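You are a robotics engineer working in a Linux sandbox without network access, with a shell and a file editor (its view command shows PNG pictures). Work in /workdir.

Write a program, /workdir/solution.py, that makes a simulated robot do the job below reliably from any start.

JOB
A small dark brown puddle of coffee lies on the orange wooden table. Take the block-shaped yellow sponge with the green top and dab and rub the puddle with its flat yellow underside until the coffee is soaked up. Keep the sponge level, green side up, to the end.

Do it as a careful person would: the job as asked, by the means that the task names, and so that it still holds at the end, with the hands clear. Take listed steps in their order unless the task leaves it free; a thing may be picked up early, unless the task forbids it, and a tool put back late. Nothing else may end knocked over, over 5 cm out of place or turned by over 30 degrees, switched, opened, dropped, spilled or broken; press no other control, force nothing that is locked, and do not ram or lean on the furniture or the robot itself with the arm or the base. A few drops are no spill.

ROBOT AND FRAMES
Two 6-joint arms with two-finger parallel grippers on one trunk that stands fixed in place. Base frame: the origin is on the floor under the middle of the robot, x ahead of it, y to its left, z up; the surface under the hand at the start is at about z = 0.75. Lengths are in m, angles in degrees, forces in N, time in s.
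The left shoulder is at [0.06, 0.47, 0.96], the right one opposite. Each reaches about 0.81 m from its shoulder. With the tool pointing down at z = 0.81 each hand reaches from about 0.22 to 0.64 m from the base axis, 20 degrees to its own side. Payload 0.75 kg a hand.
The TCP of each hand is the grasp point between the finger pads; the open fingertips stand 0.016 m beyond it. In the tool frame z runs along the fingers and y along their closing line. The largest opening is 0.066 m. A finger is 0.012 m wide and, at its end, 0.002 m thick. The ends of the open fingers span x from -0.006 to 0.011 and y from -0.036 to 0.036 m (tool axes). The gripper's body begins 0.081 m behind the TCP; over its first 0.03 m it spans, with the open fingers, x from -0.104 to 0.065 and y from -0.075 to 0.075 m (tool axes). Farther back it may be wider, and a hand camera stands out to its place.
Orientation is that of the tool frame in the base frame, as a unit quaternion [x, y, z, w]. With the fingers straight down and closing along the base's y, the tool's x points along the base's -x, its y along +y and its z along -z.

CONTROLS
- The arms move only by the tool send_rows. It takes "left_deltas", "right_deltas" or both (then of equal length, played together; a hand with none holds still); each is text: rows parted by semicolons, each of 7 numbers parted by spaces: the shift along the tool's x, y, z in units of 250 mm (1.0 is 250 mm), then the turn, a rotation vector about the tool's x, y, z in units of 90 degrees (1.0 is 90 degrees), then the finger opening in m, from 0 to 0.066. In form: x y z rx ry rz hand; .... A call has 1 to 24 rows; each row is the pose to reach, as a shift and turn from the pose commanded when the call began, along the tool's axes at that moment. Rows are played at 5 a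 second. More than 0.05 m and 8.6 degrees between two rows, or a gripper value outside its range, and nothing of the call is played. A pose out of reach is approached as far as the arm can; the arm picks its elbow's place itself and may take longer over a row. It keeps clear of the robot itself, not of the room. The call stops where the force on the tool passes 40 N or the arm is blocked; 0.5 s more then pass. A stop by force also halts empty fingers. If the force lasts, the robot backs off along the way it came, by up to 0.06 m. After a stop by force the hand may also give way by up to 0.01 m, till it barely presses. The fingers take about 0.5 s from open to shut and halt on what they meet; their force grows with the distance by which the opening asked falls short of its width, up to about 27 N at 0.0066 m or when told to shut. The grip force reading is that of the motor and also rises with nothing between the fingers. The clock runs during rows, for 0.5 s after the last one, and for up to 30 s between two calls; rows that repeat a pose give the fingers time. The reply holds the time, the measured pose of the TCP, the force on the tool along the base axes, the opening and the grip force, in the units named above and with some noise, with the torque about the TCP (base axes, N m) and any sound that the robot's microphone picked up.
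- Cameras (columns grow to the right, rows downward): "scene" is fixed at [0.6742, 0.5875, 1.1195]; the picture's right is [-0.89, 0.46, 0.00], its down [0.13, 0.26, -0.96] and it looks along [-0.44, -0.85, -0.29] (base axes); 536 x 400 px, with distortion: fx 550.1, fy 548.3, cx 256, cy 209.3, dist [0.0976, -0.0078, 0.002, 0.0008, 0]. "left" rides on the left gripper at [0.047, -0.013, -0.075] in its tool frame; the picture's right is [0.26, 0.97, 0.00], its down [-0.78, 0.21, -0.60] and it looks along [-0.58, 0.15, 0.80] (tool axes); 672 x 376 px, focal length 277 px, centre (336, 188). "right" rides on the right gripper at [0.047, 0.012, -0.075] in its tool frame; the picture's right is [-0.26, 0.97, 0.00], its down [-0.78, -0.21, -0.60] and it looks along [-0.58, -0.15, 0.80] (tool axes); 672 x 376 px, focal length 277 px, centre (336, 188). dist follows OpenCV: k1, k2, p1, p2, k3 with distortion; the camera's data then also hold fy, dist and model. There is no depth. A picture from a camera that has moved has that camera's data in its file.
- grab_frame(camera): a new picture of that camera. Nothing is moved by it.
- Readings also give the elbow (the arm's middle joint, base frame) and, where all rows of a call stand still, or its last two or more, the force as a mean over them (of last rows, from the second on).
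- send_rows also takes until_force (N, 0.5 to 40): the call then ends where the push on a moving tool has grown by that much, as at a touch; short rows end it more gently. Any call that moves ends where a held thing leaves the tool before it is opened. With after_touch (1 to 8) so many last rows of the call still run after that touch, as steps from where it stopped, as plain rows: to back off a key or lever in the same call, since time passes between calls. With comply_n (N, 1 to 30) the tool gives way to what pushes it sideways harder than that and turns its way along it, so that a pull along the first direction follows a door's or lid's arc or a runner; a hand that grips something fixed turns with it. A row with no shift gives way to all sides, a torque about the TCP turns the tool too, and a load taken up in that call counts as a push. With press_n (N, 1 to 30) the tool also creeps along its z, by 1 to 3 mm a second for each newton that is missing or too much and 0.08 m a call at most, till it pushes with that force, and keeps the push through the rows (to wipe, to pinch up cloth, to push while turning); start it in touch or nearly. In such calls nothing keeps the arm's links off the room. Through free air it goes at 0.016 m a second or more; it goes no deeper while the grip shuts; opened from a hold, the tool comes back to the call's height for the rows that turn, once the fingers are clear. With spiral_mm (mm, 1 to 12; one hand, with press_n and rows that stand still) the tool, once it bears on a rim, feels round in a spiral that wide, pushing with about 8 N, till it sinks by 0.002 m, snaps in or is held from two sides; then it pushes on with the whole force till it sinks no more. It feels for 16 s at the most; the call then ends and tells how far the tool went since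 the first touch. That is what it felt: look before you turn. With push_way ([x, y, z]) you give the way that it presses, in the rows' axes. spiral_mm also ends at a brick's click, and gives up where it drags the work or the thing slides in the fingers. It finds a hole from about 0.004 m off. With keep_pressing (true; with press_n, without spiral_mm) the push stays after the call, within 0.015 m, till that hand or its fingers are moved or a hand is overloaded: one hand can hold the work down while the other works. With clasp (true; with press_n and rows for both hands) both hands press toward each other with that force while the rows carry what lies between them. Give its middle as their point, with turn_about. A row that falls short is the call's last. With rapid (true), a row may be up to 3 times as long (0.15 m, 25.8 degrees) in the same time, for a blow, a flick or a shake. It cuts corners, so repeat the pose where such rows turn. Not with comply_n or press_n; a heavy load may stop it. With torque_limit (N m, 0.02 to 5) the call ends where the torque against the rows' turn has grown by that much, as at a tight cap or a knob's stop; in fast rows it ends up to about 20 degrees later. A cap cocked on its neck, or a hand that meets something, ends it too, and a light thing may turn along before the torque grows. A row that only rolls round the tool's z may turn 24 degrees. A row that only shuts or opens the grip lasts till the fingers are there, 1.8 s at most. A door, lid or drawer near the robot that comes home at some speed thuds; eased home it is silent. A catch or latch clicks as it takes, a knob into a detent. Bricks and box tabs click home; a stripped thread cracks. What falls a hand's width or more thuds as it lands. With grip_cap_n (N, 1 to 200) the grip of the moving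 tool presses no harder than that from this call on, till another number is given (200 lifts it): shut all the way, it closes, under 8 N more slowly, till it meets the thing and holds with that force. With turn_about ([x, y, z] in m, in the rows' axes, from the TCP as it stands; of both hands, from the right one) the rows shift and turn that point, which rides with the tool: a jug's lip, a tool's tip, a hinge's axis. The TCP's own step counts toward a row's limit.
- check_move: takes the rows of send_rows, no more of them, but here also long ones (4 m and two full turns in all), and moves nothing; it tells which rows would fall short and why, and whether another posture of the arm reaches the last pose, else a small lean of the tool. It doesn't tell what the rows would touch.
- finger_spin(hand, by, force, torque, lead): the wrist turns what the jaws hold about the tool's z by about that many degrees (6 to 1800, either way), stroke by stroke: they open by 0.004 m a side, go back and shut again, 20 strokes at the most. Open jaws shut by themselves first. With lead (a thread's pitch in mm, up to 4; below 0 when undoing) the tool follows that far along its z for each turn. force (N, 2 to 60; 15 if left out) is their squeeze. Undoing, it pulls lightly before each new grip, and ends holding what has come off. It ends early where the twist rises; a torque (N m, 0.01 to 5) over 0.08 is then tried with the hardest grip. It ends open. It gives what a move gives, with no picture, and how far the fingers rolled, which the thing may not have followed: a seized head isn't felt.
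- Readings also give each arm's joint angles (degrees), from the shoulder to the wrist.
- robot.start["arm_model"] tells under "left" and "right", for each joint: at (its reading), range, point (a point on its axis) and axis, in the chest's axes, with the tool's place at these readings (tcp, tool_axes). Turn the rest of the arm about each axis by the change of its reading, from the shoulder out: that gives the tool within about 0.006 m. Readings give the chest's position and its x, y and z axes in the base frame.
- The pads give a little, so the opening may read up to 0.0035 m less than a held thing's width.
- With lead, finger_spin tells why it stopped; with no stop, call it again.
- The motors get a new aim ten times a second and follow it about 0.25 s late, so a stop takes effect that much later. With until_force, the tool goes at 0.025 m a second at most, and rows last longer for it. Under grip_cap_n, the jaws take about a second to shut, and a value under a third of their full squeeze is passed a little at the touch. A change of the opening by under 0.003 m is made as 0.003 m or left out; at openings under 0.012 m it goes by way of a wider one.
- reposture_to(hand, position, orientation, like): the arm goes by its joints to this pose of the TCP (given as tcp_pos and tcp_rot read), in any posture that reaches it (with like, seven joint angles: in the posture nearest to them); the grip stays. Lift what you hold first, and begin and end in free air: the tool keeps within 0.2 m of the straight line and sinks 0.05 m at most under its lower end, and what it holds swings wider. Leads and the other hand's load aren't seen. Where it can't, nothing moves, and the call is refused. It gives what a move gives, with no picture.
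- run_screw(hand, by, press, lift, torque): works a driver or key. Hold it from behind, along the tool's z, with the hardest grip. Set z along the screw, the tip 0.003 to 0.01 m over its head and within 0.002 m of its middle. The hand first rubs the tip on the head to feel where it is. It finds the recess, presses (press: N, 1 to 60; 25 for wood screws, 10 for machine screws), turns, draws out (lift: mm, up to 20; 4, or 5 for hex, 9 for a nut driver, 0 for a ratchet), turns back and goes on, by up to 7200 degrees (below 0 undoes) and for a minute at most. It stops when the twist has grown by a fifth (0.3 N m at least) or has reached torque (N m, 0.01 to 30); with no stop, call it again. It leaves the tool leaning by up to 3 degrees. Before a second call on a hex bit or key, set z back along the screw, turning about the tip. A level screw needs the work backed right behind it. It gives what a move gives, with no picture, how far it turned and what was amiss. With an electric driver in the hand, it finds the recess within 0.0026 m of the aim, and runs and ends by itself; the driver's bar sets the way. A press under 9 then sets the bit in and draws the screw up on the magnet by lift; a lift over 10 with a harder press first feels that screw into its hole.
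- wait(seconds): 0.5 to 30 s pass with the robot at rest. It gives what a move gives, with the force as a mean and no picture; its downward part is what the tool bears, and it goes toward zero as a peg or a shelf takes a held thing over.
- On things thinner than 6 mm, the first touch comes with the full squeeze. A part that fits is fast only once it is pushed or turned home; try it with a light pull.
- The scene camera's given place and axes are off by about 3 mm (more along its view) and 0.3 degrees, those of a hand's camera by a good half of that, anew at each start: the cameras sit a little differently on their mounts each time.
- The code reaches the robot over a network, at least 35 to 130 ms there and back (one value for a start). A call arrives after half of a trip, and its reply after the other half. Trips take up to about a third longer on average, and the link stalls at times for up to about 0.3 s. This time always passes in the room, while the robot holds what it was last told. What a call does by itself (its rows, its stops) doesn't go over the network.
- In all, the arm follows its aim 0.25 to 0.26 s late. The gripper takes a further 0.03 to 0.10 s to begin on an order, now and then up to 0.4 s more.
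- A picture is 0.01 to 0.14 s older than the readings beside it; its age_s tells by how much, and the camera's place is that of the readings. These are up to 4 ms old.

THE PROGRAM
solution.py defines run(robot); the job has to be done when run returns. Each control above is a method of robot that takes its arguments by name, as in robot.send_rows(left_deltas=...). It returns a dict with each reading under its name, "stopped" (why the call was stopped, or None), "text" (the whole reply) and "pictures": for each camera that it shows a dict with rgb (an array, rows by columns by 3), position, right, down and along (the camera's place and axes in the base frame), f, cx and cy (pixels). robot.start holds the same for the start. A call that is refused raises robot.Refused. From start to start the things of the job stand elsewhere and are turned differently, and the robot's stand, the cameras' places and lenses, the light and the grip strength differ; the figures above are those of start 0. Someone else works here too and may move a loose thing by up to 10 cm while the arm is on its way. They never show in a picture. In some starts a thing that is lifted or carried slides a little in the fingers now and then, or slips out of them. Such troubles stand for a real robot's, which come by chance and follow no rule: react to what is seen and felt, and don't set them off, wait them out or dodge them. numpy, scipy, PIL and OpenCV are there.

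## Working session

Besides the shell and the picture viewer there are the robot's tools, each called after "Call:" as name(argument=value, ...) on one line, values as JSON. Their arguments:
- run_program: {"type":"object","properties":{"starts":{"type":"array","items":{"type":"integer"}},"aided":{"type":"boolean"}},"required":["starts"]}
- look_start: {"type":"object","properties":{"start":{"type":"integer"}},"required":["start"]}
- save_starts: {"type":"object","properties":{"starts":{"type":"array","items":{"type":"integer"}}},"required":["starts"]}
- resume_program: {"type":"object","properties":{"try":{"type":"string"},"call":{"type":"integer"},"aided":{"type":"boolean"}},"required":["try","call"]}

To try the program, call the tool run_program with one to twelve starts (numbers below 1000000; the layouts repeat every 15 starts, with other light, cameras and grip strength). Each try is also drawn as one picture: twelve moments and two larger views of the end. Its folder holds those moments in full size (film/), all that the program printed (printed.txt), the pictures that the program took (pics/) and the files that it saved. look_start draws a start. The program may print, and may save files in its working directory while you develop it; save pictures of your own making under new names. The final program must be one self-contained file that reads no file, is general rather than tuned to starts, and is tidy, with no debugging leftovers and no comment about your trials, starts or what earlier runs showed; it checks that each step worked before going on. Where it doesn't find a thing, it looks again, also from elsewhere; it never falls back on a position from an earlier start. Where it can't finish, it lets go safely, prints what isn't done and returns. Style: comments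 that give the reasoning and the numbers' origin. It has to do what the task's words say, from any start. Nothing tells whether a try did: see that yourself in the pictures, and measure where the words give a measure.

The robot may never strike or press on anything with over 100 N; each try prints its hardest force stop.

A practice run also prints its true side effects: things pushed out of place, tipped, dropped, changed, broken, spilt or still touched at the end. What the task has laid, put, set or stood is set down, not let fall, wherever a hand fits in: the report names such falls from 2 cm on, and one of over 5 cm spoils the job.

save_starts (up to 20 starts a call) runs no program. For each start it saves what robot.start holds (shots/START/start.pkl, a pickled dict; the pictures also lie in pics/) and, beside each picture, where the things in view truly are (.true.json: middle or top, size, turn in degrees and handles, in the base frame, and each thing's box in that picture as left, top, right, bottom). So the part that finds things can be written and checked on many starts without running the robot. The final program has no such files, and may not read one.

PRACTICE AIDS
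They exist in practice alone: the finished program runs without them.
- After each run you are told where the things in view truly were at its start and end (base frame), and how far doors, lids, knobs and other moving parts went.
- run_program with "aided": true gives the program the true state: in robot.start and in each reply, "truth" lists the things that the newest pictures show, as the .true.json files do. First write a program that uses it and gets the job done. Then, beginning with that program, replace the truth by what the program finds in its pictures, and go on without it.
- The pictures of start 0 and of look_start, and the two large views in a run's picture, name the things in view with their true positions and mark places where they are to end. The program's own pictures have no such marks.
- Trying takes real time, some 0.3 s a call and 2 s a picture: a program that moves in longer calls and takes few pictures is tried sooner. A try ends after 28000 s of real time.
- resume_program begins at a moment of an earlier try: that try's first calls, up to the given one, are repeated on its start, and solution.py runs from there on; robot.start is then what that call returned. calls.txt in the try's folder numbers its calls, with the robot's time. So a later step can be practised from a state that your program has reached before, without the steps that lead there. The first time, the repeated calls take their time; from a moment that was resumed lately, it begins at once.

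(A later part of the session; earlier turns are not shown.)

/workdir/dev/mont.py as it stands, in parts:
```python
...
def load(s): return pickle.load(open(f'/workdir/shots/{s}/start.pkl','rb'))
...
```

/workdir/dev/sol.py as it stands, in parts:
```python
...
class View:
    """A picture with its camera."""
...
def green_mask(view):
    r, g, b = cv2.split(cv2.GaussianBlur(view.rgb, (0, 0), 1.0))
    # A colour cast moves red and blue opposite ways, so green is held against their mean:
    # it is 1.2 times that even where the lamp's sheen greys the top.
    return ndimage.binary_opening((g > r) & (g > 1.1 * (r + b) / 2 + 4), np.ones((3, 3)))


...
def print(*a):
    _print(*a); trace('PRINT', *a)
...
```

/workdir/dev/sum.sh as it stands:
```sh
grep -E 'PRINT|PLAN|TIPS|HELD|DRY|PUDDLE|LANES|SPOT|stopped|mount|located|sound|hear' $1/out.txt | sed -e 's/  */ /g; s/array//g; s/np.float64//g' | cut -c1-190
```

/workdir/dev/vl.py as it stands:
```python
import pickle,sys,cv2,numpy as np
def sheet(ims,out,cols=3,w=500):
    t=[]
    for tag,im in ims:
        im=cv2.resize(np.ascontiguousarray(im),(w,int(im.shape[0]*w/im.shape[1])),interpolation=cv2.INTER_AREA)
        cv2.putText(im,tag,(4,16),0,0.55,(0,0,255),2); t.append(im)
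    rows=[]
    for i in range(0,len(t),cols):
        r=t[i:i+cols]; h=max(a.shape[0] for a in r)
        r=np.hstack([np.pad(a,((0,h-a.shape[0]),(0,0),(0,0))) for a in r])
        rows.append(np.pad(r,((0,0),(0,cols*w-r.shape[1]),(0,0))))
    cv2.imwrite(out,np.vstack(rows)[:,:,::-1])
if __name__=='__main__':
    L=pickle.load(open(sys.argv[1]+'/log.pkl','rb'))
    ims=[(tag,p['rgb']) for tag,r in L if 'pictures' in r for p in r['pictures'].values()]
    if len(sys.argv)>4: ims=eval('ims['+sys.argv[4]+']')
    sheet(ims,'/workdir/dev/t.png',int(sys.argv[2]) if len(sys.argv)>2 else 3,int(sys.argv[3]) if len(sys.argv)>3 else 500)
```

Call:
run_program(starts=[14,15,16,17,18,19,20,21,22,23,24,25])

```text
start 14: the program ran to its end; ended at 174 s after 134 calls; force stops 0; side effects: none; picture: runs/015_start14/film.png
truly, at the start (base frame, m): sponge middle [0.401, -0.095, 0.766]; cleaning dish middle [0.34, -0.33, 0.763], turned 180.0 degrees; third head strap link middle [0.67, 0.11, 0.762], turned to -0.0 degrees (shut -60.0, open 60.0); front right bare motor middle [0.612, -0.084, 0.771], turned to -0.0 degrees (shut 0.0, open 360.0); fourth head strap link middle [0.691, 0.136, 0.762], turned to -0.0 degrees (shut -60.0, open 60.0); second head strap link middle [0.683, 0.081, 0.762], turned to -0.0 degrees (shut -60.0, open 60.0); spiral cable wrap middle [0.708, 0.098, 0.756], turned 112.0 degrees; first head strap link middle [0.709, 0.066, 0.762], turned to -0.0 degrees (shut -60.0, open 60.0); fifth head strap link middle [0.726, 0.143, 0.762], turned to -0.0 degrees (shut -60.0, open 60.0); pliers middle [0.372, -0.48, 0.758], turned -100.0 degrees; toothbrush middle [0.28, -0.48, 0.758], turned -85.0 degrees; front left bare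 motor middle [0.663, -0.242, 0.771], turned to 0.0 degrees (shut 0.0, open 360.0); sixth head strap link middle [0.758, 0.138, 0.762], turned to -0.0 degrees (shut -60.0, open 60.0)
truly, at the end (base frame, m): sponge middle [0.372, -0.054, 0.766]; cleaning dish middle [0.34, -0.33, 0.763], turned 180.0 degrees; toothbrush middle [0.28, -0.48, 0.758], turned -85.0 degrees; front left bare motor middle [0.663, -0.242, 0.771], turned to 0.0 degrees (shut 0.0, open 360.0); front right bare motor middle [0.612, -0.084, 0.771], turned to -0.0 degrees (shut 0.0, open 360.0)
truly, parts that move: third head strap link turns from -60 (shut) to 60 (open) degrees: -0 at the start, -0 to -0 on the way, -0 at the end; front right bare motor turns from 0 (shut) to 360 (open) degrees: -0 at the start, -0 to -0 on the way, -0 at the end; fourth head strap link turns from -60 (shut) to 60 (open) degrees: -0 at the start, -0 to -0 on the way, -0 at the end; second head strap link turns from -60 (shut) to 60 (open) degrees: -0 at the start, -0 to -0 on the way, -0 at the end; first head strap link turns from -60 (shut) to 60 (open) degrees: -0 at the start, -0 to -0 on the way, -0 at the end; fifth head strap link turns from -60 (shut) to 60 (open) degrees: -0 at the start, -0 to -0 on the way, -0 at the end; front left bare motor turns from 0 (shut) to 360 (open) degrees: 0 at the start, 0 to 0 on the way, 0 at the end; sixth head strap link turns from -60 (shut) to 60 (open) degrees: -0 at the start, -0 to -0 on the way, -0 at the end
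The coffee is soaked up; the sponge lies level and the hands are clear.

start 15: the program ran to its end; ended at 159 s after 124 calls; force stops 0; side effects: none; picture: runs/015_start15/film.png
truly, at the start (base frame, m): sponge middle [0.526, -0.132, 0.766]; cleaning dish middle [0.39, -0.33, 0.763], turned 180.0 degrees; toothbrush middle [0.33, -0.48, 0.758], turned -85.0 degrees; front right bare motor middle [0.662, -0.084, 0.771], turned to -0.0 degrees (shut 0.0, open 360.0); pliers middle [0.422, -0.48, 0.758], turned -100.0 degrees
truly, at the end (base frame, m): sponge middle [0.401, -0.032, 0.766]; cleaning dish middle [0.39, -0.33, 0.763], turned 180.0 degrees; toothbrush middle [0.33, -0.48, 0.758], turned -85.0 degrees; pliers middle [0.422, -0.48, 0.758], turned -100.0 degrees
truly, parts that move: front right bare motor turns from 0 (shut) to 360 (open) degrees: -0 at the start, -0 to -0 on the way, -0 at the end; third head strap link turns from -60 (shut) to 60 (open) degrees: -0 at the start, -0 to -0 on the way, -0 at the end; second head strap link turns from -60 (shut) to 60 (open) degrees: -0 at the start, -0 to -0 on the way, -0 at the end; fourth head strap link turns from -60 (shut) to 60 (open) degrees: -0 at the start, -0 to -0 on the way, -0 at the end; first head strap link turns from -60 (shut) to 60 (open) degrees: -0 at the start, -0 to -0 on the way, -0 at the end; fifth head strap link turns from -60 (shut) to 60 (open) degrees: -0 at the start, -0 to -0 on the way, -0 at the end; sixth head strap link turns from -60 (shut) to 60 (open) degrees: -0 at the start, -0 to -0 on the way, -0 at the end; front left bare motor turns from 0 (shut) to 360 (open) degrees: 0 at the start, 0 to 0 on the way, 0 at the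 end
The coffee is soaked up; the sponge lies level and the hands are clear.

start 16: the program ran to its end; ended at 185 s after 131 calls; force stops 0; side effects: none; picture: runs/015_start16/film.png
truly, at the start (base frame, m): sponge middle [0.439, -0.136, 0.766]; cleaning dish middle [0.34, -0.33, 0.763], turned 180.0 degrees; front right bare motor middle [0.612, -0.084, 0.771], turned to -0.0 degrees (shut 0.0, open 360.0); pliers middle [0.372, -0.48, 0.758], turned -100.0 degrees; front left bare motor middle [0.663, -0.242, 0.771], turned to 0.0 degrees (shut 0.0, open 360.0); toothbrush middle [0.28, -0.48, 0.758], turned -85.0 degrees; bare quadcopter middle [0.716, -0.138, 0.78], turned -162.0 degrees
truly, at the end (base frame, m): sponge middle [0.382, -0.021, 0.766]; cleaning dish middle [0.34, -0.33, 0.763], turned 180.0 degrees; toothbrush middle [0.28, -0.48, 0.758], turned -85.0 degrees; pliers middle [0.372, -0.48, 0.758], turned -100.0 degrees; front right bare motor middle [0.612, -0.084, 0.771], turned to -0.0 degrees (shut 0.0, open 360.0); front left bare motor middle [0.663, -0.242, 0.771], turned to 0.0 degrees (shut 0.0, open 360.0)
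truly, parts that move: front right bare motor turns from 0 (shut) to 360 (open) degrees: -0 at the start, -0 to -0 on the way, -0 at the end; front left bare motor turns from 0 (shut) to 360 (open) degrees: 0 at the start, 0 to 0 on the way, 0 at the end; third head strap link turns from -60 (shut) to 60 (open) degrees: -0 at the start, -0 to -0 on the way, -0 at the end; fourth head strap link turns from -60 (shut) to 60 (open) degrees: -0 at the start, -0 to -0 on the way, -0 at the end; second head strap link turns from -60 (shut) to 60 (open) degrees: -0 at the start, -0 to -0 on the way, -0 at the end; first head strap link turns from -60 (shut) to 60 (open) degrees: -0 at the start, -0 to -0 on the way, -0 at the end; fifth head strap link turns from -60 (shut) to 60 (open) degrees: -0 at the start, -0 to -0 on the way, -0 at the end; sixth head strap link turns from -60 (shut) to 60 (open) degrees: -0 at the start, -0 to -0 on the way, -0 at the end
The coffee is soaked up; the sponge lies level and the hands are clear.

start 17: the program ran to its end; ended at 152 s after 124 calls; force stops 0; side effects: none; picture: runs/015_start17/film.png
truly, at the start (base frame, m): sponge middle [0.394, -0.216, 0.766]; cleaning dish middle [0.34, -0.38, 0.763], turned -180.0 degrees; pliers middle [0.372, -0.53, 0.758], turned -100.0 degrees; front left bare motor middle [0.663, -0.292, 0.771], turned to 0.0 degrees (shut 0.0, open 360.0); toothbrush middle [0.28, -0.53, 0.758], turned -85.0 degrees; anticlockwise spare propeller middle [0.7, -0.526, 0.758], turned -90.0 degrees; bare quadcopter middle [0.716, -0.188, 0.78], turned -162.0 degrees; propeller tray middle [0.7, -0.58, 0.765], turned -180.0 degrees; alcohol bottle middle [0.44, -0.75, 0.824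], turned 150.0 degrees; rear left bare motor middle [0.806, -0.246, 0.771], turned to 0.0 degrees (shut 0.0, open 360.0); third head strap link middle [0.67, 0.061, 0.762], turned to -0.0 degrees (shut -60.0, open 60.0); clockwise spare propeller middle [0.7, -0.666, 0.758], turned -90.0 degrees; insulating tape middle [0.58, -0.73, 0.759], turned 180.0 degrees; second head strap link middle [0.683, 0.032, 0.762], turned to -0.0 degrees (shut -60.0, open 60.0); fourth head strap link middle [0.691, 0.087, 0.762], turned to -0.0 degrees (shut -60.0, open 60.0)
truly, at the end (base frame, m): sponge middle [0.408, 0.051, 0.766]; cleaning dish middle [0.34, -0.38, 0.763], turned -180.0 degrees; third head strap link middle [0.67, 0.061, 0.762], turned to -0.0 degrees (shut -60.0, open 60.0); second head strap link middle [0.683, 0.032, 0.762], turned to -0.0 degrees (shut -60.0, open 60.0); fourth head strap link middle [0.691, 0.087, 0.762], turned to -0.0 degrees (shut -60.0, open 60.0); toothbrush middle [0.28, -0.53, 0.758], turned -85.0 degrees; front right bare motor middle [0.612, -0.134, 0.771], turned to -0.0 degrees (shut 0.0, open 360.0); pliers middle [0.372, -0.53, 0.758], turned -100.0 degrees; first head strap link middle [0.709, 0.016, 0.762], turned to -0.0 degrees (shut -60.0, open 60.0); fifth head strap link middle [0.726, 0.093, 0.762], turned to -0.0 degrees (shut -60.0, open 60.0); sixth head strap link middle [0.758, 0.089, 0.762], turned to -0.0 degrees (shut -60.0, open 60.0); seventh head strap link middle [0.788, 0.099, 0.761], turned to -0.0 degrees (shut -60.0, open 60.0); rear right bare motor middle [0.754, -0.087, 0.771], turned to -0.0 degrees (shut 0.0, open 360.0); front left bare motor middle [0.663, -0.292, 0.771], turned to 0.0 degrees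 (shut 0.0, open 360.0)
truly, parts that move: front left bare motor turns from 0 (shut) to 360 (open) degrees: 0 at the start, 0 to 0 on the way, 0 at the end; rear left bare motor turns from 0 (shut) to 360 (open) degrees: 0 at the start, 0 to 0 on the way, 0 at the end; third head strap link turns from -60 (shut) to 60 (open) degrees: -0 at the start, -0 to -0 on the way, -0 at the end; second head strap link turns from -60 (shut) to 60 (open) degrees: -0 at the start, -0 to -0 on the way, -0 at the end; fourth head strap link turns from -60 (shut) to 60 (open) degrees: -0 at the start, -0 to -0 on the way, -0 at the end; front right bare motor turns from 0 (shut) to 360 (open) degrees: -0 at the start, -0 to -0 on the way, -0 at the end; first head strap link turns from -60 (shut) to 60 (open) degrees: -0 at the start, -0 to -0 on the way, -0 at the end; fifth head strap link turns from -60 (shut) to 60 (open) degrees: -0 at the start, -0 to -0 on the way, -0 at the end
Looking again: stopped in row 2 (left hand): the held thing left the tool; the commanded pose is now the measured one
Looking again: stopped in row 2 (left hand): the held thing left the tool; the commanded pose is now the measured one
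Letting go again: stopped in row 4 (left hand): the held thing left the tool; the commanded pose is now the measured one
Letting go again: stopped in row 10 (left hand): the held thing left the tool; the commanded pose is now the measured one
Letting go again: stopped in row 4 (left hand): the held thing left the tool; the commanded pose is now the measured one
Not done: a hand is not clear of the sponge. The coffee is not soaked up.

start 18: the program ran to its end; ended at 159 s after 124 calls; force stops 0; side effects: none; picture: runs/015_start18/film.png
truly, at the start (base frame, m): sponge middle [0.425, -0.207, 0.766]; cleaning dish middle [0.34, -0.33, 0.763], turned 180.0 degrees; front right bare motor middle [0.612, -0.084, 0.771], turned to -0.0 degrees (shut 0.0, open 360.0); pliers middle [0.372, -0.48, 0.758], turned -100.0 degrees; front left bare motor middle [0.663, -0.242, 0.771], turned to 0.0 degrees (shut 0.0, open 360.0); toothbrush middle [0.28, -0.48, 0.758], turned -85.0 degrees; bare quadcopter middle [0.716, -0.138, 0.78], turned -162.0 degrees; third head strap link middle [0.67, 0.11, 0.762], turned to -0.0 degrees (shut -60.0, open 60.0); second head strap link middle [0.683, 0.081, 0.762], turned to -0.0 degrees (shut -60.0, open 60.0); fourth head strap link middle [0.691, 0.136, 0.762], turned to -0.0 degrees (shut -60.0, open 60.0); first head strap link middle [0.709, 0.066, 0.762], turned to -0.0 degrees (shut -60.0, open 60.0); spiral cable wrap middle [0.708, 0.098, 0.756], turned 112.0 degrees
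truly, at the end (base frame, m): sponge middle [0.347, -0.066, 0.766]; cleaning dish middle [0.34, -0.33, 0.763], turned 180.0 degrees; toothbrush middle [0.28, -0.48, 0.758], turned -85.0 degrees; pliers middle [0.372, -0.48, 0.758], turned -100.0 degrees; front left bare motor middle [0.663, -0.242, 0.771], turned to 0.0 degrees (shut 0.0, open 360.0)
truly, parts that move: front right bare motor turns from 0 (shut) to 360 (open) degrees: -0 at the start, -0 to -0 on the way, -0 at the end; front left bare motor turns from 0 (shut) to 360 (open) degrees: 0 at the start, 0 to 0 on the way, 0 at the end; third head strap link turns from -60 (shut) to 60 (open) degrees: -0 at the start, -0 to -0 on the way, -0 at the end; second head strap link turns from -60 (shut) to 60 (open) degrees: -0 at the start, -0 to -0 on the way, -0 at the end; fourth head strap link turns from -60 (shut) to 60 (open) degrees: -0 at the start, -0 to -0 on the way, -0 at the end; first head strap link turns from -60 (shut) to 60 (open) degrees: -0 at the start, -0 to -0 on the way, -0 at the end; fifth head strap link turns from -60 (shut) to 60 (open) degrees: -0 at the start, -0 to -0 on the way, -0 at the end; sixth head strap link turns from -60 (shut) to 60 (open) degrees: -0 at the start, -0 to -0 on the way, -0 at the end
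The coffee is soaked up; the sponge lies level and the hands are clear.

start 19: the program ran to its end; ended at 215 s after 174 calls; force stops 0; side effects: none; picture: runs/015_start19/film.png
truly, at the start (base frame, m): sponge middle [0.388, -0.082, 0.766]; cleaning dish middle [0.34, -0.33, 0.763], turned 180.0 degrees; front right bare motor middle [0.612, -0.084, 0.771], turned to -0.0 degrees (shut 0.0, open 360.0); third head strap link middle [0.67, 0.11, 0.762], turned to -0.0 degrees (shut -60.0, open 60.0); fourth head strap link middle [0.691, 0.136, 0.762], turned to -0.0 degrees (shut -60.0, open 60.0); second head strap link middle [0.683, 0.081, 0.762], turned to -0.0 degrees (shut -60.0, open 60.0); pliers middle [0.372, -0.48, 0.758], turned -100.0 degrees; toothbrush middle [0.28, -0.48, 0.758], turned -85.0 degrees; spiral cable wrap middle [0.708, 0.098, 0.756], turned 112.0 degrees; front left bare motor middle [0.663, -0.242, 0.771], turned to 0.0 degrees (shut 0.0, open 360.0); fifth head strap link middle [0.726, 0.143, 0.762], turned to -0.0 degrees (shut -60.0, open 60.0); first head strap link middle [0.709, 0.066, 0.762], turned to -0.0 degrees (shut -60.0, open 60.0)
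truly, at the end (base frame, m): sponge middle [0.322, -0.016, 0.766]; cleaning dish middle [0.34, -0.33, 0.763], turned 180.0 degrees; front left bare motor middle [0.663, -0.242, 0.771], turned to 0.0 degrees (shut 0.0, open 360.0); front right bare motor middle [0.612, -0.084, 0.771], turned to -0.0 degrees (shut 0.0, open 360.0)
truly, parts that move: front right bare motor turns from 0 (shut) to 360 (open) degrees: -0 at the start, -0 to -0 on the way, -0 at the end; third head strap link turns from -60 (shut) to 60 (open) degrees: -0 at the start, -0 to -0 on the way, -0 at the end; fourth head strap link turns from -60 (shut) to 60 (open) degrees: -0 at the start, -0 to -0 on the way, -0 at the end; second head strap link turns from -60 (shut) to 60 (open) degrees: -0 at the start, -0 to -0 on the way, -0 at the end; front left bare motor turns from 0 (shut) to 360 (open) degrees: 0 at the start, 0 to 0 on the way, 0 at the end; fifth head strap link turns from -60 (shut) to 60 (open) degrees: -0 at the start, -0 to -0 on the way, -0 at the end; first head strap link turns from -60 (shut) to 60 (open) degrees: -0 at the start, -0 to -0 on the way, -0 at the end; sixth head strap link turns from -60 (shut) to 60 (open) degrees: -0 at the start, -0 to -0 on the way, -0 at the end
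Looking again: stopped in row 4 (left hand): the held thing left the tool; the commanded pose is now the measured one
The coffee is soaked up; the sponge lies level and the hands are clear.

start 20: the program ran to its end; ended at 184 s after 135 calls; force stops 0; side effects: none; picture: runs/015_start20/film.png
truly, at the start (base frame, m): sponge middle [0.323, -0.173, 0.766]; cleaning dish middle [0.39, -0.38, 0.763], turned 180.0 degrees; pliers middle [0.422, -0.53, 0.758], turned -100.0 degrees; toothbrush middle [0.33, -0.53, 0.758], turned -85.0 degrees; front right bare motor middle [0.662, -0.134, 0.771], turned to -0.0 degrees (shut 0.0, open 360.0); front left bare motor middle [0.713, -0.292, 0.771], turned to 0.0 degrees (shut 0.0, open 360.0); third head strap link middle [0.72, 0.06, 0.762], turned to -0.0 degrees (shut -60.0, open 60.0); bare quadcopter middle [0.765, -0.188, 0.78], turned -162.0 degrees
truly, at the end (base frame, m): sponge middle [0.371, -0.044, 0.766]; cleaning dish middle [0.39, -0.38, 0.763], turned 180.0 degrees; toothbrush middle [0.33, -0.53, 0.758], turned -85.0 degrees; pliers middle [0.422, -0.53, 0.758], turned -100.0 degrees
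truly, parts that move: front right bare motor turns from 0 (shut) to 360 (open) degrees: -0 at the start, -0 to -0 on the way, -0 at the end; front left bare motor turns from 0 (shut) to 360 (open) degrees: 0 at the start, 0 to 0 on the way, 0 at the end; third head strap link turns from -60 (shut) to 60 (open) degrees: -0 at the start, -0 to -0 on the way, -0 at the end; fourth head strap link turns from -60 (shut) to 60 (open) degrees: -0 at the start, -0 to -0 on the way, -0 at the end; second head strap link turns from -60 (shut) to 60 (open) degrees: -0 at the start, -0 to -0 on the way, -0 at the end; fifth head strap link turns from -60 (shut) to 60 (open) degrees: -0 at the start, -0 to -0 on the way, -0 at the end; first head strap link turns from -60 (shut) to 60 (open) degrees: -0 at the start, -0 to -0 on the way, -0 at the end; sixth head strap link turns from -60 (shut) to 60 (open) degrees: -0 at the start, -0 to -0 on the way, -0 at the end
The coffee is soaked up; the sponge lies level and the hands are clear.

start 21: the program ran to its end; ended at 162 s after 122 calls; force stops 0; side effects: none; picture: runs/015_start21/film.png
truly, at the start (base frame, m): sponge middle [0.526, -0.25, 0.766]; cleaning dish middle [0.39, -0.38, 0.763], turned 180.0 degrees; toothbrush middle [0.33, -0.53, 0.758], turned -85.0 degrees; pliers middle [0.422, -0.53, 0.758], turned -100.0 degrees; front right bare motor middle [0.662, -0.134, 0.771], turned to -0.0 degrees (shut 0.0, open 360.0); front left bare motor middle [0.713, -0.292, 0.771], turned to 0.0 degrees (shut 0.0, open 360.0)
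truly, at the end (base frame, m): sponge middle [0.37, -0.047, 0.766]; cleaning dish middle [0.39, -0.38, 0.763], turned 180.0 degrees; toothbrush middle [0.33, -0.53, 0.758], turned -85.0 degrees; pliers middle [0.422, -0.53, 0.758], turned -100.0 degrees
truly, parts that move: front right bare motor turns from 0 (shut) to 360 (open) degrees: -0 at the start, -0 to -0 on the way, -0 at the end; front left bare motor turns from 0 (shut) to 360 (open) degrees: 0 at the start, 0 to 0 on the way, 0 at the end; third head strap link turns from -60 (shut) to 60 (open) degrees: -0 at the start, -0 to -0 on the way, -0 at the end; fourth head strap link turns from -60 (shut) to 60 (open) degrees: -0 at the start, -0 to -0 on the way, -0 at the end; second head strap link turns from -60 (shut) to 60 (open) degrees: -0 at the start, -0 to -0 on the way, -0 at the end; fifth head strap link turns from -60 (shut) to 60 (open) degrees: -0 at the start, -0 to -0 on the way, -0 at the end; first head strap link turns from -60 (shut) to 60 (open) degrees: -0 at the start, -0 to -0 on the way, -0 at the end; sixth head strap link turns from -60 (shut) to 60 (open) degrees: -0 at the start, -0 to -0 on the way, -0 at the end
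The coffee is soaked up; the sponge lies level and the hands are clear.

start 22: the program ran to its end; ended at 157 s after 126 calls; force stops 0; side effects: none; picture: runs/015_start22/film.png
truly, at the start (base frame, m): sponge middle [0.345, -0.18, 0.766]; cleaning dish middle [0.39, -0.38, 0.763], turned 180.0 degrees; front right bare motor middle [0.662, -0.134, 0.771], turned to -0.0 degrees (shut 0.0, open 360.0); pliers middle [0.422, -0.53, 0.758], turned -100.0 degrees; toothbrush middle [0.33, -0.53, 0.758], turned -85.0 degrees; front left bare motor middle [0.713, -0.292, 0.771], turned to 0.0 degrees (shut 0.0, open 360.0); bare quadcopter middle [0.765, -0.188, 0.78], turned -162.0 degrees
truly, at the end (base frame, m): sponge middle [0.362, -0.058, 0.766]; cleaning dish middle [0.39, -0.38, 0.763], turned 180.0 degrees
truly, parts that move: front right bare motor turns from 0 (shut) to 360 (open) degrees: -0 at the start, -0 to -0 on the way, -0 at the end; front left bare motor turns from 0 (shut) to 360 (open) degrees: 0 at the start, 0 to 0 on the way, 0 at the end; third head strap link turns from -60 (shut) to 60 (open) degrees: -0 at the start, -0 to -0 on the way, -0 at the end; fourth head strap link turns from -60 (shut) to 60 (open) degrees: -0 at the start, -0 to -0 on the way, -0 at the end; second head strap link turns from -60 (shut) to 60 (open) degrees: -0 at the start, -0 to -0 on the way, -0 at the end; fifth head strap link turns from -60 (shut) to 60 (open) degrees: -0 at the start, -0 to -0 on the way, -0 at the end; first head strap link turns from -60 (shut) to 60 (open) degrees: -0 at the start, -0 to -0 on the way, -0 at the end; sixth head strap link turns from -60 (shut) to 60 (open) degrees: -0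 at the start, -0 to -0 on the way, -0 at the end
The coffee is soaked up; the sponge lies level and the hands are clear.

start 23: the program ran to its end; ended at 170 s after 124 calls; force stops 0; side effects: none; picture: runs/015_start23/film.png
truly, at the start (base frame, m): sponge middle [0.327, -0.154, 0.766]; cleaning dish middle [0.39, -0.33, 0.763], turned 180.0 degrees; pliers middle [0.422, -0.48, 0.758], turned -100.0 degrees; toothbrush middle [0.33, -0.48, 0.758], turned -85.0 degrees; front right bare motor middle [0.662, -0.084, 0.771], turned to -0.0 degrees (shut 0.0, open 360.0); front left bare motor middle [0.713, -0.242, 0.771], turned to 0.0 degrees (shut 0.0, open 360.0)
truly, at the end (base frame, m): sponge middle [0.363, -0.062, 0.766]; cleaning dish middle [0.39, -0.33, 0.763], turned 180.0 degrees; pliers middle [0.422, -0.48, 0.758], turned -100.0 degrees
truly, parts that move: front right bare motor turns from 0 (shut) to 360 (open) degrees: -0 at the start, -0 to -0 on the way, -0 at the end; front left bare motor turns from 0 (shut) to 360 (open) degrees: 0 at the start, 0 to 0 on the way, 0 at the end; third head strap link turns from -60 (shut) to 60 (open) degrees: -0 at the start, -0 to -0 on the way, -0 at the end; fourth head strap link turns from -60 (shut) to 60 (open) degrees: -0 at the start, -0 to -0 on the way, -0 at the end; second head strap link turns from -60 (shut) to 60 (open) degrees: -0 at the start, -0 to -0 on the way, -0 at the end; first head strap link turns from -60 (shut) to 60 (open) degrees: -0 at the start, -0 to -0 on the way, -0 at the end; fifth head strap link turns from -60 (shut) to 60 (open) degrees: -0 at the start, -0 to -0 on the way, -0 at the end; rear right bare motor turns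 from 0 (shut) to 360 (open) degrees: -0 at the start, -0 to -0 on the way, -0 at the end
The coffee is soaked up; the sponge lies level and the hands are clear.

start 24: the program ran to its end; ended at 164 s after 127 calls; force stops 0; side effects: none; picture: runs/015_start24/film.png
truly, at the start (base frame, m): sponge middle [0.335, -0.162, 0.766]; cleaning dish middle [0.34, -0.38, 0.763], turned 180.0 degrees; front right bare motor middle [0.612, -0.134, 0.771], turned to -0.0 degrees (shut 0.0, open 360.0); pliers middle [0.372, -0.53, 0.758], turned -100.0 degrees; front left bare motor middle [0.663, -0.292, 0.771], turned to 0.0 degrees (shut 0.0, open 360.0); toothbrush middle [0.28, -0.53, 0.758], turned -85.0 degrees; third head strap link middle [0.67, 0.06, 0.762], turned to -0.0 degrees (shut -60.0, open 60.0); bare quadcopter middle [0.715, -0.188, 0.78], turned -162.0 degrees; second head strap link middle [0.683, 0.031, 0.762], turned to -0.0 degrees (shut -60.0, open 60.0); fourth head strap link middle [0.691, 0.086, 0.762], turned to -0.0 degrees (shut -60.0, open 60.0); first head strap link middle [0.709, 0.016, 0.762], turned to -0.0 degrees (shut -60.0, open 60.0); spiral cable wrap middle [0.708, 0.048, 0.756], turned 112.0 degrees; fifth head strap link middle [0.726, 0.093, 0.762], turned to -0.0 degrees (shut -60.0, open 60.0); anticlockwise spare propeller middle [0.7, -0.526, 0.758], turned -90.0 degrees
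truly, at the end (base frame, m): sponge middle [0.316, -0.067, 0.766]; cleaning dish middle [0.34, -0.38, 0.763], turned 180.0 degrees; toothbrush middle [0.28, -0.53, 0.758], turned -85.0 degrees; front right bare motor middle [0.612, -0.134, 0.771], turned to -0.0 degrees (shut 0.0, open 360.0); front left bare motor middle [0.663, -0.292, 0.771], turned to 0.0 degrees (shut 0.0, open 360.0)
truly, parts that move: front right bare motor turns from 0 (shut) to 360 (open) degrees: -0 at the start, -0 to -0 on the way, -0 at the end; front left bare motor turns from 0 (shut) to 360 (open) degrees: 0 at the start, 0 to 0 on the way, 0 at the end; third head strap link turns from -60 (shut) to 60 (open) degrees: -0 at the start, -0 to -0 on the way, -0 at the end; second head strap link turns from -60 (shut) to 60 (open) degrees: -0 at the start, -0 to -0 on the way, -0 at the end; fourth head strap link turns from -60 (shut) to 60 (open) degrees: -0 at the start, -0 to -0 on the way, -0 at the end; first head strap link turns from -60 (shut) to 60 (open) degrees: -0 at the start, -0 to -0 on the way, -0 at the end; fifth head strap link turns from -60 (shut) to 60 (open) degrees: -0 at the start, -0 to -0 on the way, -0 at the end; rear right bare motor turns from 0 (shut) to 360 (open) degrees: -0 at the start, -0 to -0 on the way, -0 at the end
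The coffee is soaked up; the sponge lies level and the hands are clear.

start 25: the program ran to its end; ended at 174 s after 131 calls; force stops 0; side effects: none; picture: runs/015_start25/film.png
truly, at the start (base frame, m): sponge middle [0.334, -0.107, 0.766]; cleaning dish middle [0.39, -0.38, 0.763], turned 180.0 degrees; third head strap link middle [0.72, 0.06, 0.762], turned to -0.0 degrees (shut -60.0, open 60.0); fourth head strap link middle [0.741, 0.086, 0.762], turned to -0.0 degrees (shut -60.0, open 60.0); second head strap link middle [0.733, 0.031, 0.762], turned to -0.0 degrees (shut -60.0, open 60.0); front right bare motor middle [0.662, -0.134, 0.771], turned to -0.0 degrees (shut 0.0, open 360.0); spiral cable wrap middle [0.758, 0.048, 0.756], turned 112.0 degrees; first head strap link middle [0.759, 0.016, 0.762], turned to -0.0 degrees (shut -60.0, open 60.0); fifth head strap link middle [0.776, 0.093, 0.762], turned to -0.0 degrees (shut -60.0, open 60.0)
truly, at the end (base frame, m): sponge middle [0.381, -0.039, 0.766]; cleaning dish middle [0.39, -0.38, 0.763], turned 180.0 degrees
truly, parts that move: third head strap link turns from -60 (shut) to 60 (open) degrees: -0 at the start, -0 to -0 on the way, -0 at the end; fourth head strap link turns from -60 (shut) to 60 (open) degrees: -0 at the start, -0 to -0 on the way, -0 at the end; second head strap link turns from -60 (shut) to 60 (open) degrees: -0 at the start, -0 to -0 on the way, -0 at the end; front right bare motor turns from 0 (shut) to 360 (open) degrees: -0 at the start, -0 to -0 on the way, -0 at the end; first head strap link turns from -60 (shut) to 60 (open) degrees: -0 at the start, -0 to -0 on the way, -0 at the end; fifth head strap link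 turns from -60 (shut) to 60 (open) degrees: -0 at the start, -0 to -0 on the way, -0 at the end; sixth head strap link turns from -60 (shut) to 60 (open) degrees: -0 at the start, -0 to -0 on the way, -0 at the end; front left bare motor turns from 0 (shut) to 360 (open) degrees: 0 at the start, 0 to 0 on the way, 0 at the end
The coffee is soaked up; the sponge lies level and the hands are clear.
```

```bash
cd /workdir/dev; python flag.py ../runs/015_*; cd ..; grep -v 'fit\|cand\|mount\|located' runs/015_start17/out.txt | sed -e 's/  */ /g; s/array//g; s/np.float64//g; s/; the commanded.*//' | awk '/PLAN left/{p=1} p' | grep -v '^ miss' | awk '/w=0.04/{q=1} q' | cut -c1-170
```

```text
14 t=173.8 off 6 plans rl Fmax 24 slant 3 unseen 0 putback 0 lanes ['[9, 9, 9]'] ['wet cells 0 seen 1.0']
15 t=158.9 off 4 plans rl Fmax 25 slant 4 unseen 0 putback 0 lanes ['[9, 9]'] ['wet cells 0 seen 1.0']
16 t=184.3 off 3 plans rl Fmax 23 slant 3 unseen 0 putback 0 lanes ['[9, 9, 9]'] ['wet cells 0 seen 1.0']
17 t=152.0 off 4 plans rll Fmax 24 slant 4 unseen 0 putback 0 lanes ['[9, 9]'] []
      PRINT Looking again: stopped in row 2 (left hand): the held thing left the tool; the commanded pose is now the measured one
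      PRINT Looking again: stopped in row 2 (left hand): the held thing left the tool; the commanded pose is now the measured one
      PRINT Letting go again: stopped in row 4 (left hand): the held thing left the tool; the commanded pose is now the measured one
      PRINT Letting go again: stopped in row 10 (left hand): the held thing left the tool; the commanded pose is now the measured one
      PRINT Letting go again: stopped in row 4 (left hand): the held thing left the tool; the commanded pose is now the measured one
      PRINT Not done: a hand is not clear of the sponge. The coffee is not soaked up.
18 t=158.2 off 6 plans rl Fmax 22 slant 5 unseen 0 putback 0 lanes ['[9, 9]'] ['wet cells 0 seen 1.0']
19 t=215.0 off 3 plans rll Fmax 24 slant 3 unseen 0 putback 0 lanes ['[9, 9]'] ['wet cells 0 seen 1.0']
      PRINT Looking again: stopped in row 4 (left hand): the held thing left the tool; the commanded pose is now the measured one
20 t=183.4 off 10 plans rl Fmax 23 slant 3 unseen 0 putback 0 lanes ['[9, 9, 9]'] ['wet cells 0 seen 1.0']
21 t=161.6 off 4 plans rl Fmax 24 slant 4 unseen 0 putback 0 lanes ['[9, 9]'] ['wet cells 0 seen 1.0']
22 t=156.3 off 6 plans rl Fmax 23 slant 4 unseen 0 putback 0 lanes ['[9, 9]'] ['wet cells 0 seen 1.0']
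23 t=169.8 off 5 plans rl Fmax 23 slant 3 unseen 0 putback 0 lanes ['[9, 9]'] ['wet cells 0 seen 1.0']
24 t=163.6 off 14 plans rl Fmax 24 slant 4 unseen 0 putback 0 lanes ['[9, 9]'] ['wet cells 0 seen 1.0']
25 t=173.8 off 5 plans rl Fmax 25 slant 4 unseen 0 putback 0 lanes ['[9, 9, 9]'] ['wet cells 0 seen 1.0']
L t=72.2 p=[ 0.317 -0.063 0.779] F=[-1.6, 5.3, 0.8] w=0.0406 g=8.5 q=[64, 46, 0, 78, 3, 31, 0] stopped in row 2 (left hand): the held thing left the tool
L t=73.1 p=[ 0.317 -0.063 0.78 ] F=[-1.3, 1.8, 0.5] w=0.0474 g=3.9 q=[64, 46, 0, 78, 2, 31, 1] stopped in row 3 (left hand): the held thing left the tool
L t=73.8 p=[ 0.316 -0.063 0.78 ] F=[-0.6, -0.4, 0.0] w=0.0474 g=4.5 q=[64, 46, 0, 78, 3, 31, 0] stopped in row 2 (left hand): the held thing left the tool
L t=75.2 p=[ 0.316 -0.062 0.78 ] F=[-3.2, 5.8, 0.3] w=0.0464 g=5.5 q=[64, 46, 0, 78, 3, 31, 0] stopped in row 2 (left hand): the held thing left the tool
PRINT Looking again: stopped in row 2 (left hand): the held thing left the tool
L t=76.7 p=[ 0.316 -0.062 0.789] F=[8.3, -19.2, -8.9] w=0.0464 g=4.5 q=[64, 44, 0, 79, 3, 31, 0] 
L t=79.1 p=[ 0.318 -0.063 0.783] F=[-5.7, 15.7, 4.6] w=0.0464 g=5.4 q=[64, 45, 0, 79, 2, 30, 0] 
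L t=81.4 p=[ 0.318 -0.064 0.784] F=[-8.3, 16.4, 3.5] w=0.0598 g=1.4 q=[64, 45, 0, 78, 3, 30, 1] 
L t=83.2 p=[ 0.318 -0.065 0.784] F=[-4.7, 10.0, 4.3] w=0.0659 g=0.1 q=[64, 45, 0, 78, 3, 30, 1] 
 TIPS [ 0.6 32.7 -18. ] [ 2.7 -33.2 -18. ] rel [-0. -1.1 1.8] n [0.035 0.024 0.999]
L t=85.2 p=[ 0.309 -0.043 0.785] F=[8.4, -15.6, -7.3] w=0.0659 g=0.0 q=[64, 42, 0, 85, 4, 28, -3] 
L t=86.8 p=[ 0.299 -0.025 0.781] F=[7.6, -16.2, -8.1] w=0.0659 g=0.1 q=[64, 39, 0, 91, 5, 25, -4] 
L t=88.5 p=[ 0.29 -0.006 0.781] F=[7.4, -16.3, -8.1] w=0.0659 g=0.1 q=[64, 36, 0, 97, 6, 22, -5] 
 TIPS [-62.1 30.8 -21.2] [-63.7 -35.2 -21. ] rel [-0.2 0.1 -1.4] n [0.026 0.022 0.999]
L t=90.6 p=[ 0.29 -0.006 0.861] F=[0.0, 1.0, -9.8] w=0.0659 g=0.0 q=[64, 27, 0, 95, 3, 32, -2] 
L t=93.1 p=[0.287 0.28 1.004] F=[9.8, -9.7, 0.6] w=0.0659 g=0.0 q=[37, -18, 0, 120, 4, 67, -19] 
LANES [0.542 0.578] [9, 9] -55.434558337884695 -44.29268063145568
SPOT [ 0.326 -0.074] room 0.1021763181955584 reach 0.5145282125129033
PLAN left [ 0.32 -0.072 0.782] 115 Grip(heading=(295.33762465861423), tilt=25, reach=(0.5103303460795546)) [ 0.326 -0.074] None
L t=96.8 p=[ 0.3 -0.026 0.847] F=[-7.5, 15.1, 1.9] w=0.0659 g=0.0 q=[64, 32, 0, 89, 0, 34, 0] 
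 TIPS [-40.1 35.3 44.9] [-41.6 -30.6 42.2] rel [ 2.4 -0.4 -1.3] n [0.036 0.016 0.999]
L t=98.4 p=[ 0.325 -0.059 0.828] F=[-11.4, 16.4, 2.3] w=0.0659 g=0.0 q=[58, 42, 0, 76, 25, 40, -18] 
L t=99.4 p=[ 0.326 -0.059 0.817] F=[2.5, -2.5, 5.0] w=0.0659 g=0.1 q=[58, 43, 0, 76, 25, 39, -18] 
L t=100.5 p=[ 0.325 -0.06 0.814] F=[3.2, -2.5, 5.8] w=0.0659 g=0.0 q=[58, 43, 0, 76, 26, 39, -18] 
 TIPS [-1.8 35.6 2.9] [ -1.8 -28.7 17.7] rel [-13. 0.4 -0.1] n [0.032 0.019 0.999]
L t=101.6 p=[ 0.327 -0.061 0.808] F=[-9.4, 14.9, 4.7] w=0.0659 g=0.0 q=[58, 44, 0, 76, 26, 38, -19] 
L t=102.6 p=[ 0.329 -0.061 0.803] F=[-2.7, 6.0, 3.7] w=0.0659 g=0.0 q=[58, 45, 0, 76, 26, 37, -20] 
L t=104.9 p=[ 0.32 -0.063 0.8 ] F=[9.2, -12.8, -4.0] w=0.0659 g=0.5 q=[59, 45, 0, 76, 26, 37, -18] 
L t=105.9 p=[ 0.316 -0.066 0.801] F=[9.8, -15.7, -8.8] w=0.0659 g=0.0 q=[61, 44, 0, 77, 18, 35, -13] 
L t=106.9 p=[ 0.313 -0.069 0.799] F=[1.2, -0.5, 2.1] w=0.0659 g=0.1 q=[63, 44, 0, 77, 11, 34, -6] 
L t=108.0 p=[ 0.31 -0.07 0.798] F=[-3.9, 12.6, 5.5] w=0.0659 g=0.0 q=[65, 44, 0, 77, 2, 33, 1] 
 TIPS [ 1.6 32. -4.6] [ 2. -34. -4.1] rel [-0.5 -0.5 0.4] n [0.023 0.014 1. ]
L t=109.5 p=[ 0.31 -0.073 0.79 ] F=[-5.9, 12.1, 5.5] w=0.0659 g=0.0 q=[65, 45, 0, 76, 2, 32, 0] 
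L t=111.4 p=[ 0.308 -0.069 0.778] F=[0.5, -0.2, 4.9] w=0.0659 g=0.0 q=[65, 46, 0, 77, 2, 32, 1] 
 TIPS [ -2.3 33.2 -23.8] [ -0.7 -32.7 -24.3] rel [0.5 0.2 1.4] n [0.037 0.024 0.999]
L t=113.2 p=[ 0.308 -0.068 0.776] F=[-2.1, 1.9, 0.6] w=0.0474 g=5.6 q=[65, 46, 0, 77, 2, 32, 1] stopped in row 2 (left hand): the held thing left the tool
L t=114.9 p=[ 0.308 -0.068 0.776] F=[-0.9, 2.1, 0.2] w=0.0474 g=5.6 q=[65, 46, 0, 77, 2, 32, 1] 
L t=116.9 p=[ 0.307 -0.069 0.805] F=[0.2, 0.1, -10.2] w=0.0474 g=5.1 q=[65, 44, 0, 76, 2, 36, 1] 
 HELD 42778 [129.8 349. ]
L t=119.7 p=[0.403 0.058 0.807] F=[11.9, -13.7, -6.8] w=0.0474 g=5.1 q=[49, 34, 0, 95, 6, 26, -3] 
 HELD 42501 [129. 349.5]
L t=121.0 p=[0.405 0.06 0.791] F=[1.6, -3.9, 6.4] w=0.0474 g=5.3 q=[49, 36, 0, 95, 5, 24, -2] 
L t=122.0 p=[0.407 0.06 0.785] F=[-9.4, 11.7, 5.3] w=0.0474 g=5.9 q=[49, 37, 0, 95, 4, 24, -2] 
L t=124.4 p=[0.406 0.059 0.775] F=[5.2, -3.7, 8.5] w=0.0467 g=6.0 q=[49, 38, 0, 95, 4, 21, -2] 
L t=126.1 p=[0.406 0.059 0.776] F=[-3.2, 4.9, 0.4] w=0.0464 g=7.5 q=[49, 38, 0, 95, 4, 22, -2] stopped in row 2 (left hand): the held thing left the tool
PRINT Looking again: stopped in row 2 (left hand): the held thing left the tool
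L t=127.7 p=[0.406 0.059 0.779] F=[0.7, 0.4, -0.7] w=0.0474 g=5.3 q=[49, 38, 0, 94, 4, 23, -2] stopped in row 4 (left hand): the held thing left the tool
PRINT Letting go again: stopped in row 4 (left hand): the held thing left the tool
L t=129.0 p=[0.405 0.06 0.782] F=[6.6, -7.3, -9.0] w=0.0474 g=5.1 q=[49, 37, 0, 94, 4, 24, -2] 
L t=132.4 p=[0.406 0.06 0.776] F=[-2.5, 4.1, 1.0] w=0.0448 g=6.3 q=[49, 38, 0, 95, 4, 22, -2] stopped in row 10 (left hand): the held thing left the tool
PRINT Letting go again: stopped in row 10 (left hand): the held thing left the tool
L t=134.1 p=[0.406 0.06 0.781] F=[0.8, -0.3, -1.0] w=0.0474 g=5.4 q=[49, 37, 0, 95, 4, 23, -2] stopped in row 4 (left hand): the held thing left the tool
PRINT Letting go again: stopped in row 4 (left hand): the held thing left the tool
L t=135.3 p=[0.406 0.06 0.781] F=[11.2, -14.5, -8.2] w=0.0474 g=5.6 q=[49, 37, 0, 95, 5, 23, -3] 
L t=137.5 p=[0.407 0.059 0.778] F=[-5.5, 6.1, 6.5] w=0.0474 g=5.2 q=[49, 38, 0, 95, 5, 22, -3] 
L t=139.6 p=[0.408 0.059 0.778] F=[-3.5, 5.7, 5.0] w=0.0595 g=1.3 q=[49, 38, 0, 95, 4, 22, -2] 
L t=141.2 p=[0.408 0.059 0.777] F=[-3.4, 4.2, 4.4] w=0.0656 g=0.1 q=[49, 38, 0, 95, 5, 22, -3] 
L t=143.0 p=[0.408 0.059 0.777] F=[-4.0, 5.6, 4.4] w=0.0611 g=1.4 q=[49, 38, 0, 95, 4, 22, -2] 
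L t=144.6 p=[0.407 0.059 0.777] F=[-10.4, 9.4, 4.1] w=0.0659 g=0.4 q=[49, 38, 0, 95, 5, 22, -3] 
 TIPS [ -3. 32.2 -26. ] [ -1.6 -33.8 -25.9] rel [-0.1 -0.2 1.2] n [0.026 0.032 0.999]
L t=146.6 p=[0.393 0.077 0.777] F=[11.0, -14.2, -8.1] w=0.0659 g=0.0 q=[49, 35, 0, 101, 7, 19, -6] 
L t=148.2 p=[0.383 0.092 0.776] F=[10.7, -11.9, -8.6] w=0.0659 g=0.1 q=[49, 33, 0, 106, 7, 16, -6] 
L t=149.8 p=[0.367 0.107 0.778] F=[11.9, -11.7, -9.8] w=0.0659 g=0.1 q=[49, 30, 0, 111, 9, 14, -8] 
 TIPS [-62.2 31.1 -25.4] [-64.4 -34.8 -25.2] rel [-0.2 0.3 -1.9] n [0.018 0.027 0.999]
L t=152.0 p=[0.366 0.106 0.862] F=[1.2, 0.4, -10.9] w=0.0659 g=0.0 q=[49, 19, 0, 109, 5, 27, -5] 
PRINT Not done: a hand is not clear of the sponge. The coffee is not soaked up.
```

```bash
cd /workdir; grep -v 'fit\|cand\|mount\|located' runs/015_start19/out.txt | sed -e 's/  */ /g; s/array//g; s/np.float64//g; s/; the commanded.*//' | grep -v '^ miss' | grep -B8 -A12 'PRINT Looking' | cut -c1-170
```

```text
L t=84.8 p=[0.377 0.087 0.788] F=[-3.0, 4.3, 5.9] w=0.0475 g=4.6 q=[50, 31, 0, 106, 4, 18, -4] 
L t=86.4 p=[0.377 0.086 0.779] F=[-4.7, 4.3, 9.2] w=0.0478 g=5.3 q=[50, 32, 0, 106, 6, 17, -5] 
L t=87.4 p=[0.378 0.085 0.779] F=[-0.6, -0.4, 9.4] w=0.0478 g=5.7 q=[50, 32, 0, 106, 6, 16, -5] 
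L t=89.2 p=[0.376 0.088 0.797] F=[-1.6, 2.8, -10.9] w=0.0465 g=4.7 q=[50, 30, 0, 106, 4, 20, -3] 
 HELD 43452 [109. 348.5]
L t=90.9 p=[0.433 0.138 0.798] F=[-2.5, 1.7, 2.2] w=0.0465 g=4.7 q=[41, 30, 0, 105, 6, 19, -5] 
L t=92.3 p=[0.43 0.14 0.786] F=[1.4, -1.6, 5.7] w=0.0465 g=4.4 q=[41, 31, 0, 106, 5, 18, -4] 
L t=94.0 p=[0.433 0.14 0.78 ] F=[-0.2, -0.1, 1.4] w=0.0473 g=5.2 q=[41, 32, 0, 105, 5, 17, -4] stopped in row 4 (left hand): the held thing left the tool
PRINT Looking again: stopped in row 4 (left hand): the held thing left the tool
L t=95.4 p=[0.434 0.14 0.79 ] F=[-2.2, -0.9, -10.1] w=0.047 g=4.9 q=[41, 31, 0, 105, 5, 18, -5] 
L t=98.0 p=[0.435 0.14 0.782] F=[-0.3, 2.7, 5.1] w=0.0473 g=5.2 q=[41, 32, 0, 105, 4, 17, -3] 
L t=100.8 p=[0.435 0.14 0.782] F=[-0.4, 0.2, -0.2] w=0.061 g=1.2 q=[41, 32, 0, 105, 4, 17, -3] 
L t=102.6 p=[0.435 0.14 0.782] F=[-0.1, 0.2, 1.9] w=0.066 g=0.0 q=[41, 32, 0, 105, 4, 17, -3] 
 TIPS [ -1.8 32.8 -20.2] [ -2. -33.2 -20.3] rel [ 0.1 -0.4 -0.1] n [0.008 0.02 1. ]
L t=104.5 p=[0.419 0.154 0.783] F=[12.2, -10.0, -8.8] w=0.066 g=0.1 q=[41, 29, 0, 110, 3, 15, -3] 
L t=106.1 p=[0.404 0.167 0.781] F=[10.4, -10.7, -9.1] w=0.066 g=0.0 q=[41, 27, 0, 115, 4, 13, -3] 
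L t=107.7 p=[0.387 0.182 0.779] F=[11.0, -10.1, -9.3] w=0.066 g=0.1 q=[41, 25, 0, 120, 5, 10, -4] 
 TIPS [-65.8 32.3 -23.6] [-65.7 -33.7 -23.4] rel [-0.2 0.6 0.1] n [0.002 0.016 1. ]
L t=109.8 p=[0.387 0.182 0.86 ] F=[-1.6, 1.5, -10.6] w=0.066 g=0.1 q=[41, 13, 0, 118, 2, 24, -2] 
L t=111.6 p=[0.285 0.281 0.998] F=[1.6, -3.6, -9.2] w=0.066 g=0.1 q=[38, -17, 0, 121, 4, 67, -19] 
LANES [0.503 0.539] [9, 9] -51.84277341263088 -40.02373578569294
```

```bash
cd /workdir/dev; sh sum.sh ../runs/015_start17 | awk '/PLAN left/{p=1} p' | head -12; python - <<'E'
import sol,glob,json,re
from sol import *
from vl import sheet
from PIL import Image
def pic(f):
    d=json.load(open(f[:-4]+'.json')); d['rgb']=np.array(Image.open(f).convert('RGB')); return View(d,True)
r='../runs/015_start17/'
fs=sorted(glob.glob(r+'pics/*left.png'))
sheet([(f.split('/')[-1],pic(f).rgb.astype(np.uint8)) for f in fs[-6:]],'t.png',3,560)
# overlap of the green outline with that just after the pick, for all held pictures
for run in sorted(glob.glob('../runs/01[25]_*')):
    areas=[int(l.split()[1]) for l in open(run+'/out.txt') if 'HELD' in l]
    out=[];ref={}
    for f in sorted(glob.glob(run+'/pics/*t.png')):
        m=green_mask(pic(f))
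        if any(abs(m.sum()-a)<=3 for a in areas):
            side=f[-8:]
            if side not in ref: ref[side]=m
            else: out.append(round((m&ref[side]).sum()/(m|ref[side]).sum(),2))
    print(run[8:],[float(o) for o in out])
E
```

```text
PLAN left [ 0.325 -0.064 0.782] 117 Grip(heading=(297.27456936445157), tilt=25, reach=(0.5048723578394193)) [ 0.326 -0.074] None
 mount [-1.337 1.081 0.969] 1.0
 located (([ 0.323, -0.059, 0.784]), (-60.9)) share 0.98
 TIPS [-40.3 33.5 35.9] [-42.4 -32.4 33.3] rel [ 2.3 1.4 -1.8] n [0.037 0.018 0.999]
 located (([ 0.326, -0.06 , 0.785]), (-60.7)) share 0.6
 TIPS [-2. 36. 3.] [ -2.1 -28.2 18.1] rel [-13.3 0.2 -0.1] n [0.032 0.019 0.999]
 located (([ 0.318, -0.063, 0.784]), (-61.9)) share 0.64
 TIPS [ 1.1 31.3 -5.9] [ 2.6 -34.7 -5.3] rel [-0.5 -0.2 1.3] n [0.023 0.015 1. ]
 located (([ 0.318, -0.064, 0.783]), (-62.9)) share 0.78
 TIPS [ 0.9 32.6 -22.1] [ 2.2 -33.4 -22.3] rel [0.1 0.1 1.2] n [0.036 0.025 0.999]
L t=72.2 p=[ 0.317 -0.063 0.779] F=[-1.6, 5.3, 0.8] w=0.0406 g=8.5 q=[64, 46, 0, 78, 3, 31, 0] stopped in row 2 (left hand): the held thing left the tool; the commanded pose is now the measu
L t=73.1 p=[ 0.317 -0.063 0.78 ] F=[-1.3, 1.8, 0.5] w=0.0474 g=3.9 q=[64, 46, 0, 78, 2, 31, 1] stopped in row 3 (left hand): the held thing left the tool; the commanded pose is now the measu
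012_start1 [0.99, 0.99, 0.99, 0.99, 0.99, 0.98, 0.99, 0.98]
012_start10 [0.99, 0.98, 0.97, 0.97, 0.97, 0.97, 0.97, 0.98]
012_start11 [1.0, 0.83, 0.83, 0.81, 0.83, 0.77, 0.83]
012_start12 [1.0, 0.98, 0.97, 0.97, 0.96, 0.95, 0.96, 0.97]
012_start13 [0.99, 0.97, 0.97, 0.97, 0.97, 0.97, 0.97]
012_start2 [0.99, 0.99, 0.98, 0.98, 0.98, 0.98, 0.98, 0.98]
012_start3 [0.98, 0.99, 0.98, 0.98, 0.97, 0.97, 0.98]
012_start5 [0.99, 0.92, 0.92, 0.98, 0.94, 0.97, 0.97, 0.97, 0.97, 0.97]
012_start6 [1.0, 0.98, 0.98, 0.98, 0.97, 0.97, 0.97]
012_start7 [1.0, 0.98, 0.95, 0.96, 0.95, 0.95, 0.96]
012_start8 [0.98, 0.98, 0.97, 0.97, 0.97, 0.98]
012_start9 [0.99, 0.99, 0.98, 0.98, 0.98, 0.98, 0.98]
015_start14 [0.99, 0.98, 0.97, 0.97, 0.97, 0.97, 0.97, 0.97]
015_start15 [0.98, 0.98, 0.97, 0.97, 0.97, 0.97, 0.97]
015_start16 [0.99, 0.98, 0.98, 0.98, 0.97, 0.97, 0.97, 0.98]
015_start17 [0.99, 0.98]
015_start18 [0.99, 0.99, 0.98, 0.98, 0.97, 0.97, 0.97]
015_start19 [0.99, 0.98, 0.98, 0.97, 0.74, 0.74, 0.75, 0.75, 0.75, 0.75, 0.75]
015_start20 [0.99, 0.98, 0.97, 0.96, 0.96, 0.96, 0.97, 0.97]
015_start21 [0.97, 0.98, 0.98, 0.98, 0.96, 0.97, 0.97]
015_start22 [1.0, 0.99, 0.98, 0.98, 0.97, 0.97, 0.98]
015_start23 [0.99, 0.97, 0.97, 0.94, 0.96, 0.96, 0.98]
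015_start24 [0.99, 0.98, 0.98, 0.98, 0.97, 0.98, 0.97]
015_start25 [0.99, 0.98, 0.97, 0.96, 0.96, 0.96, 0.96, 0.97]
```

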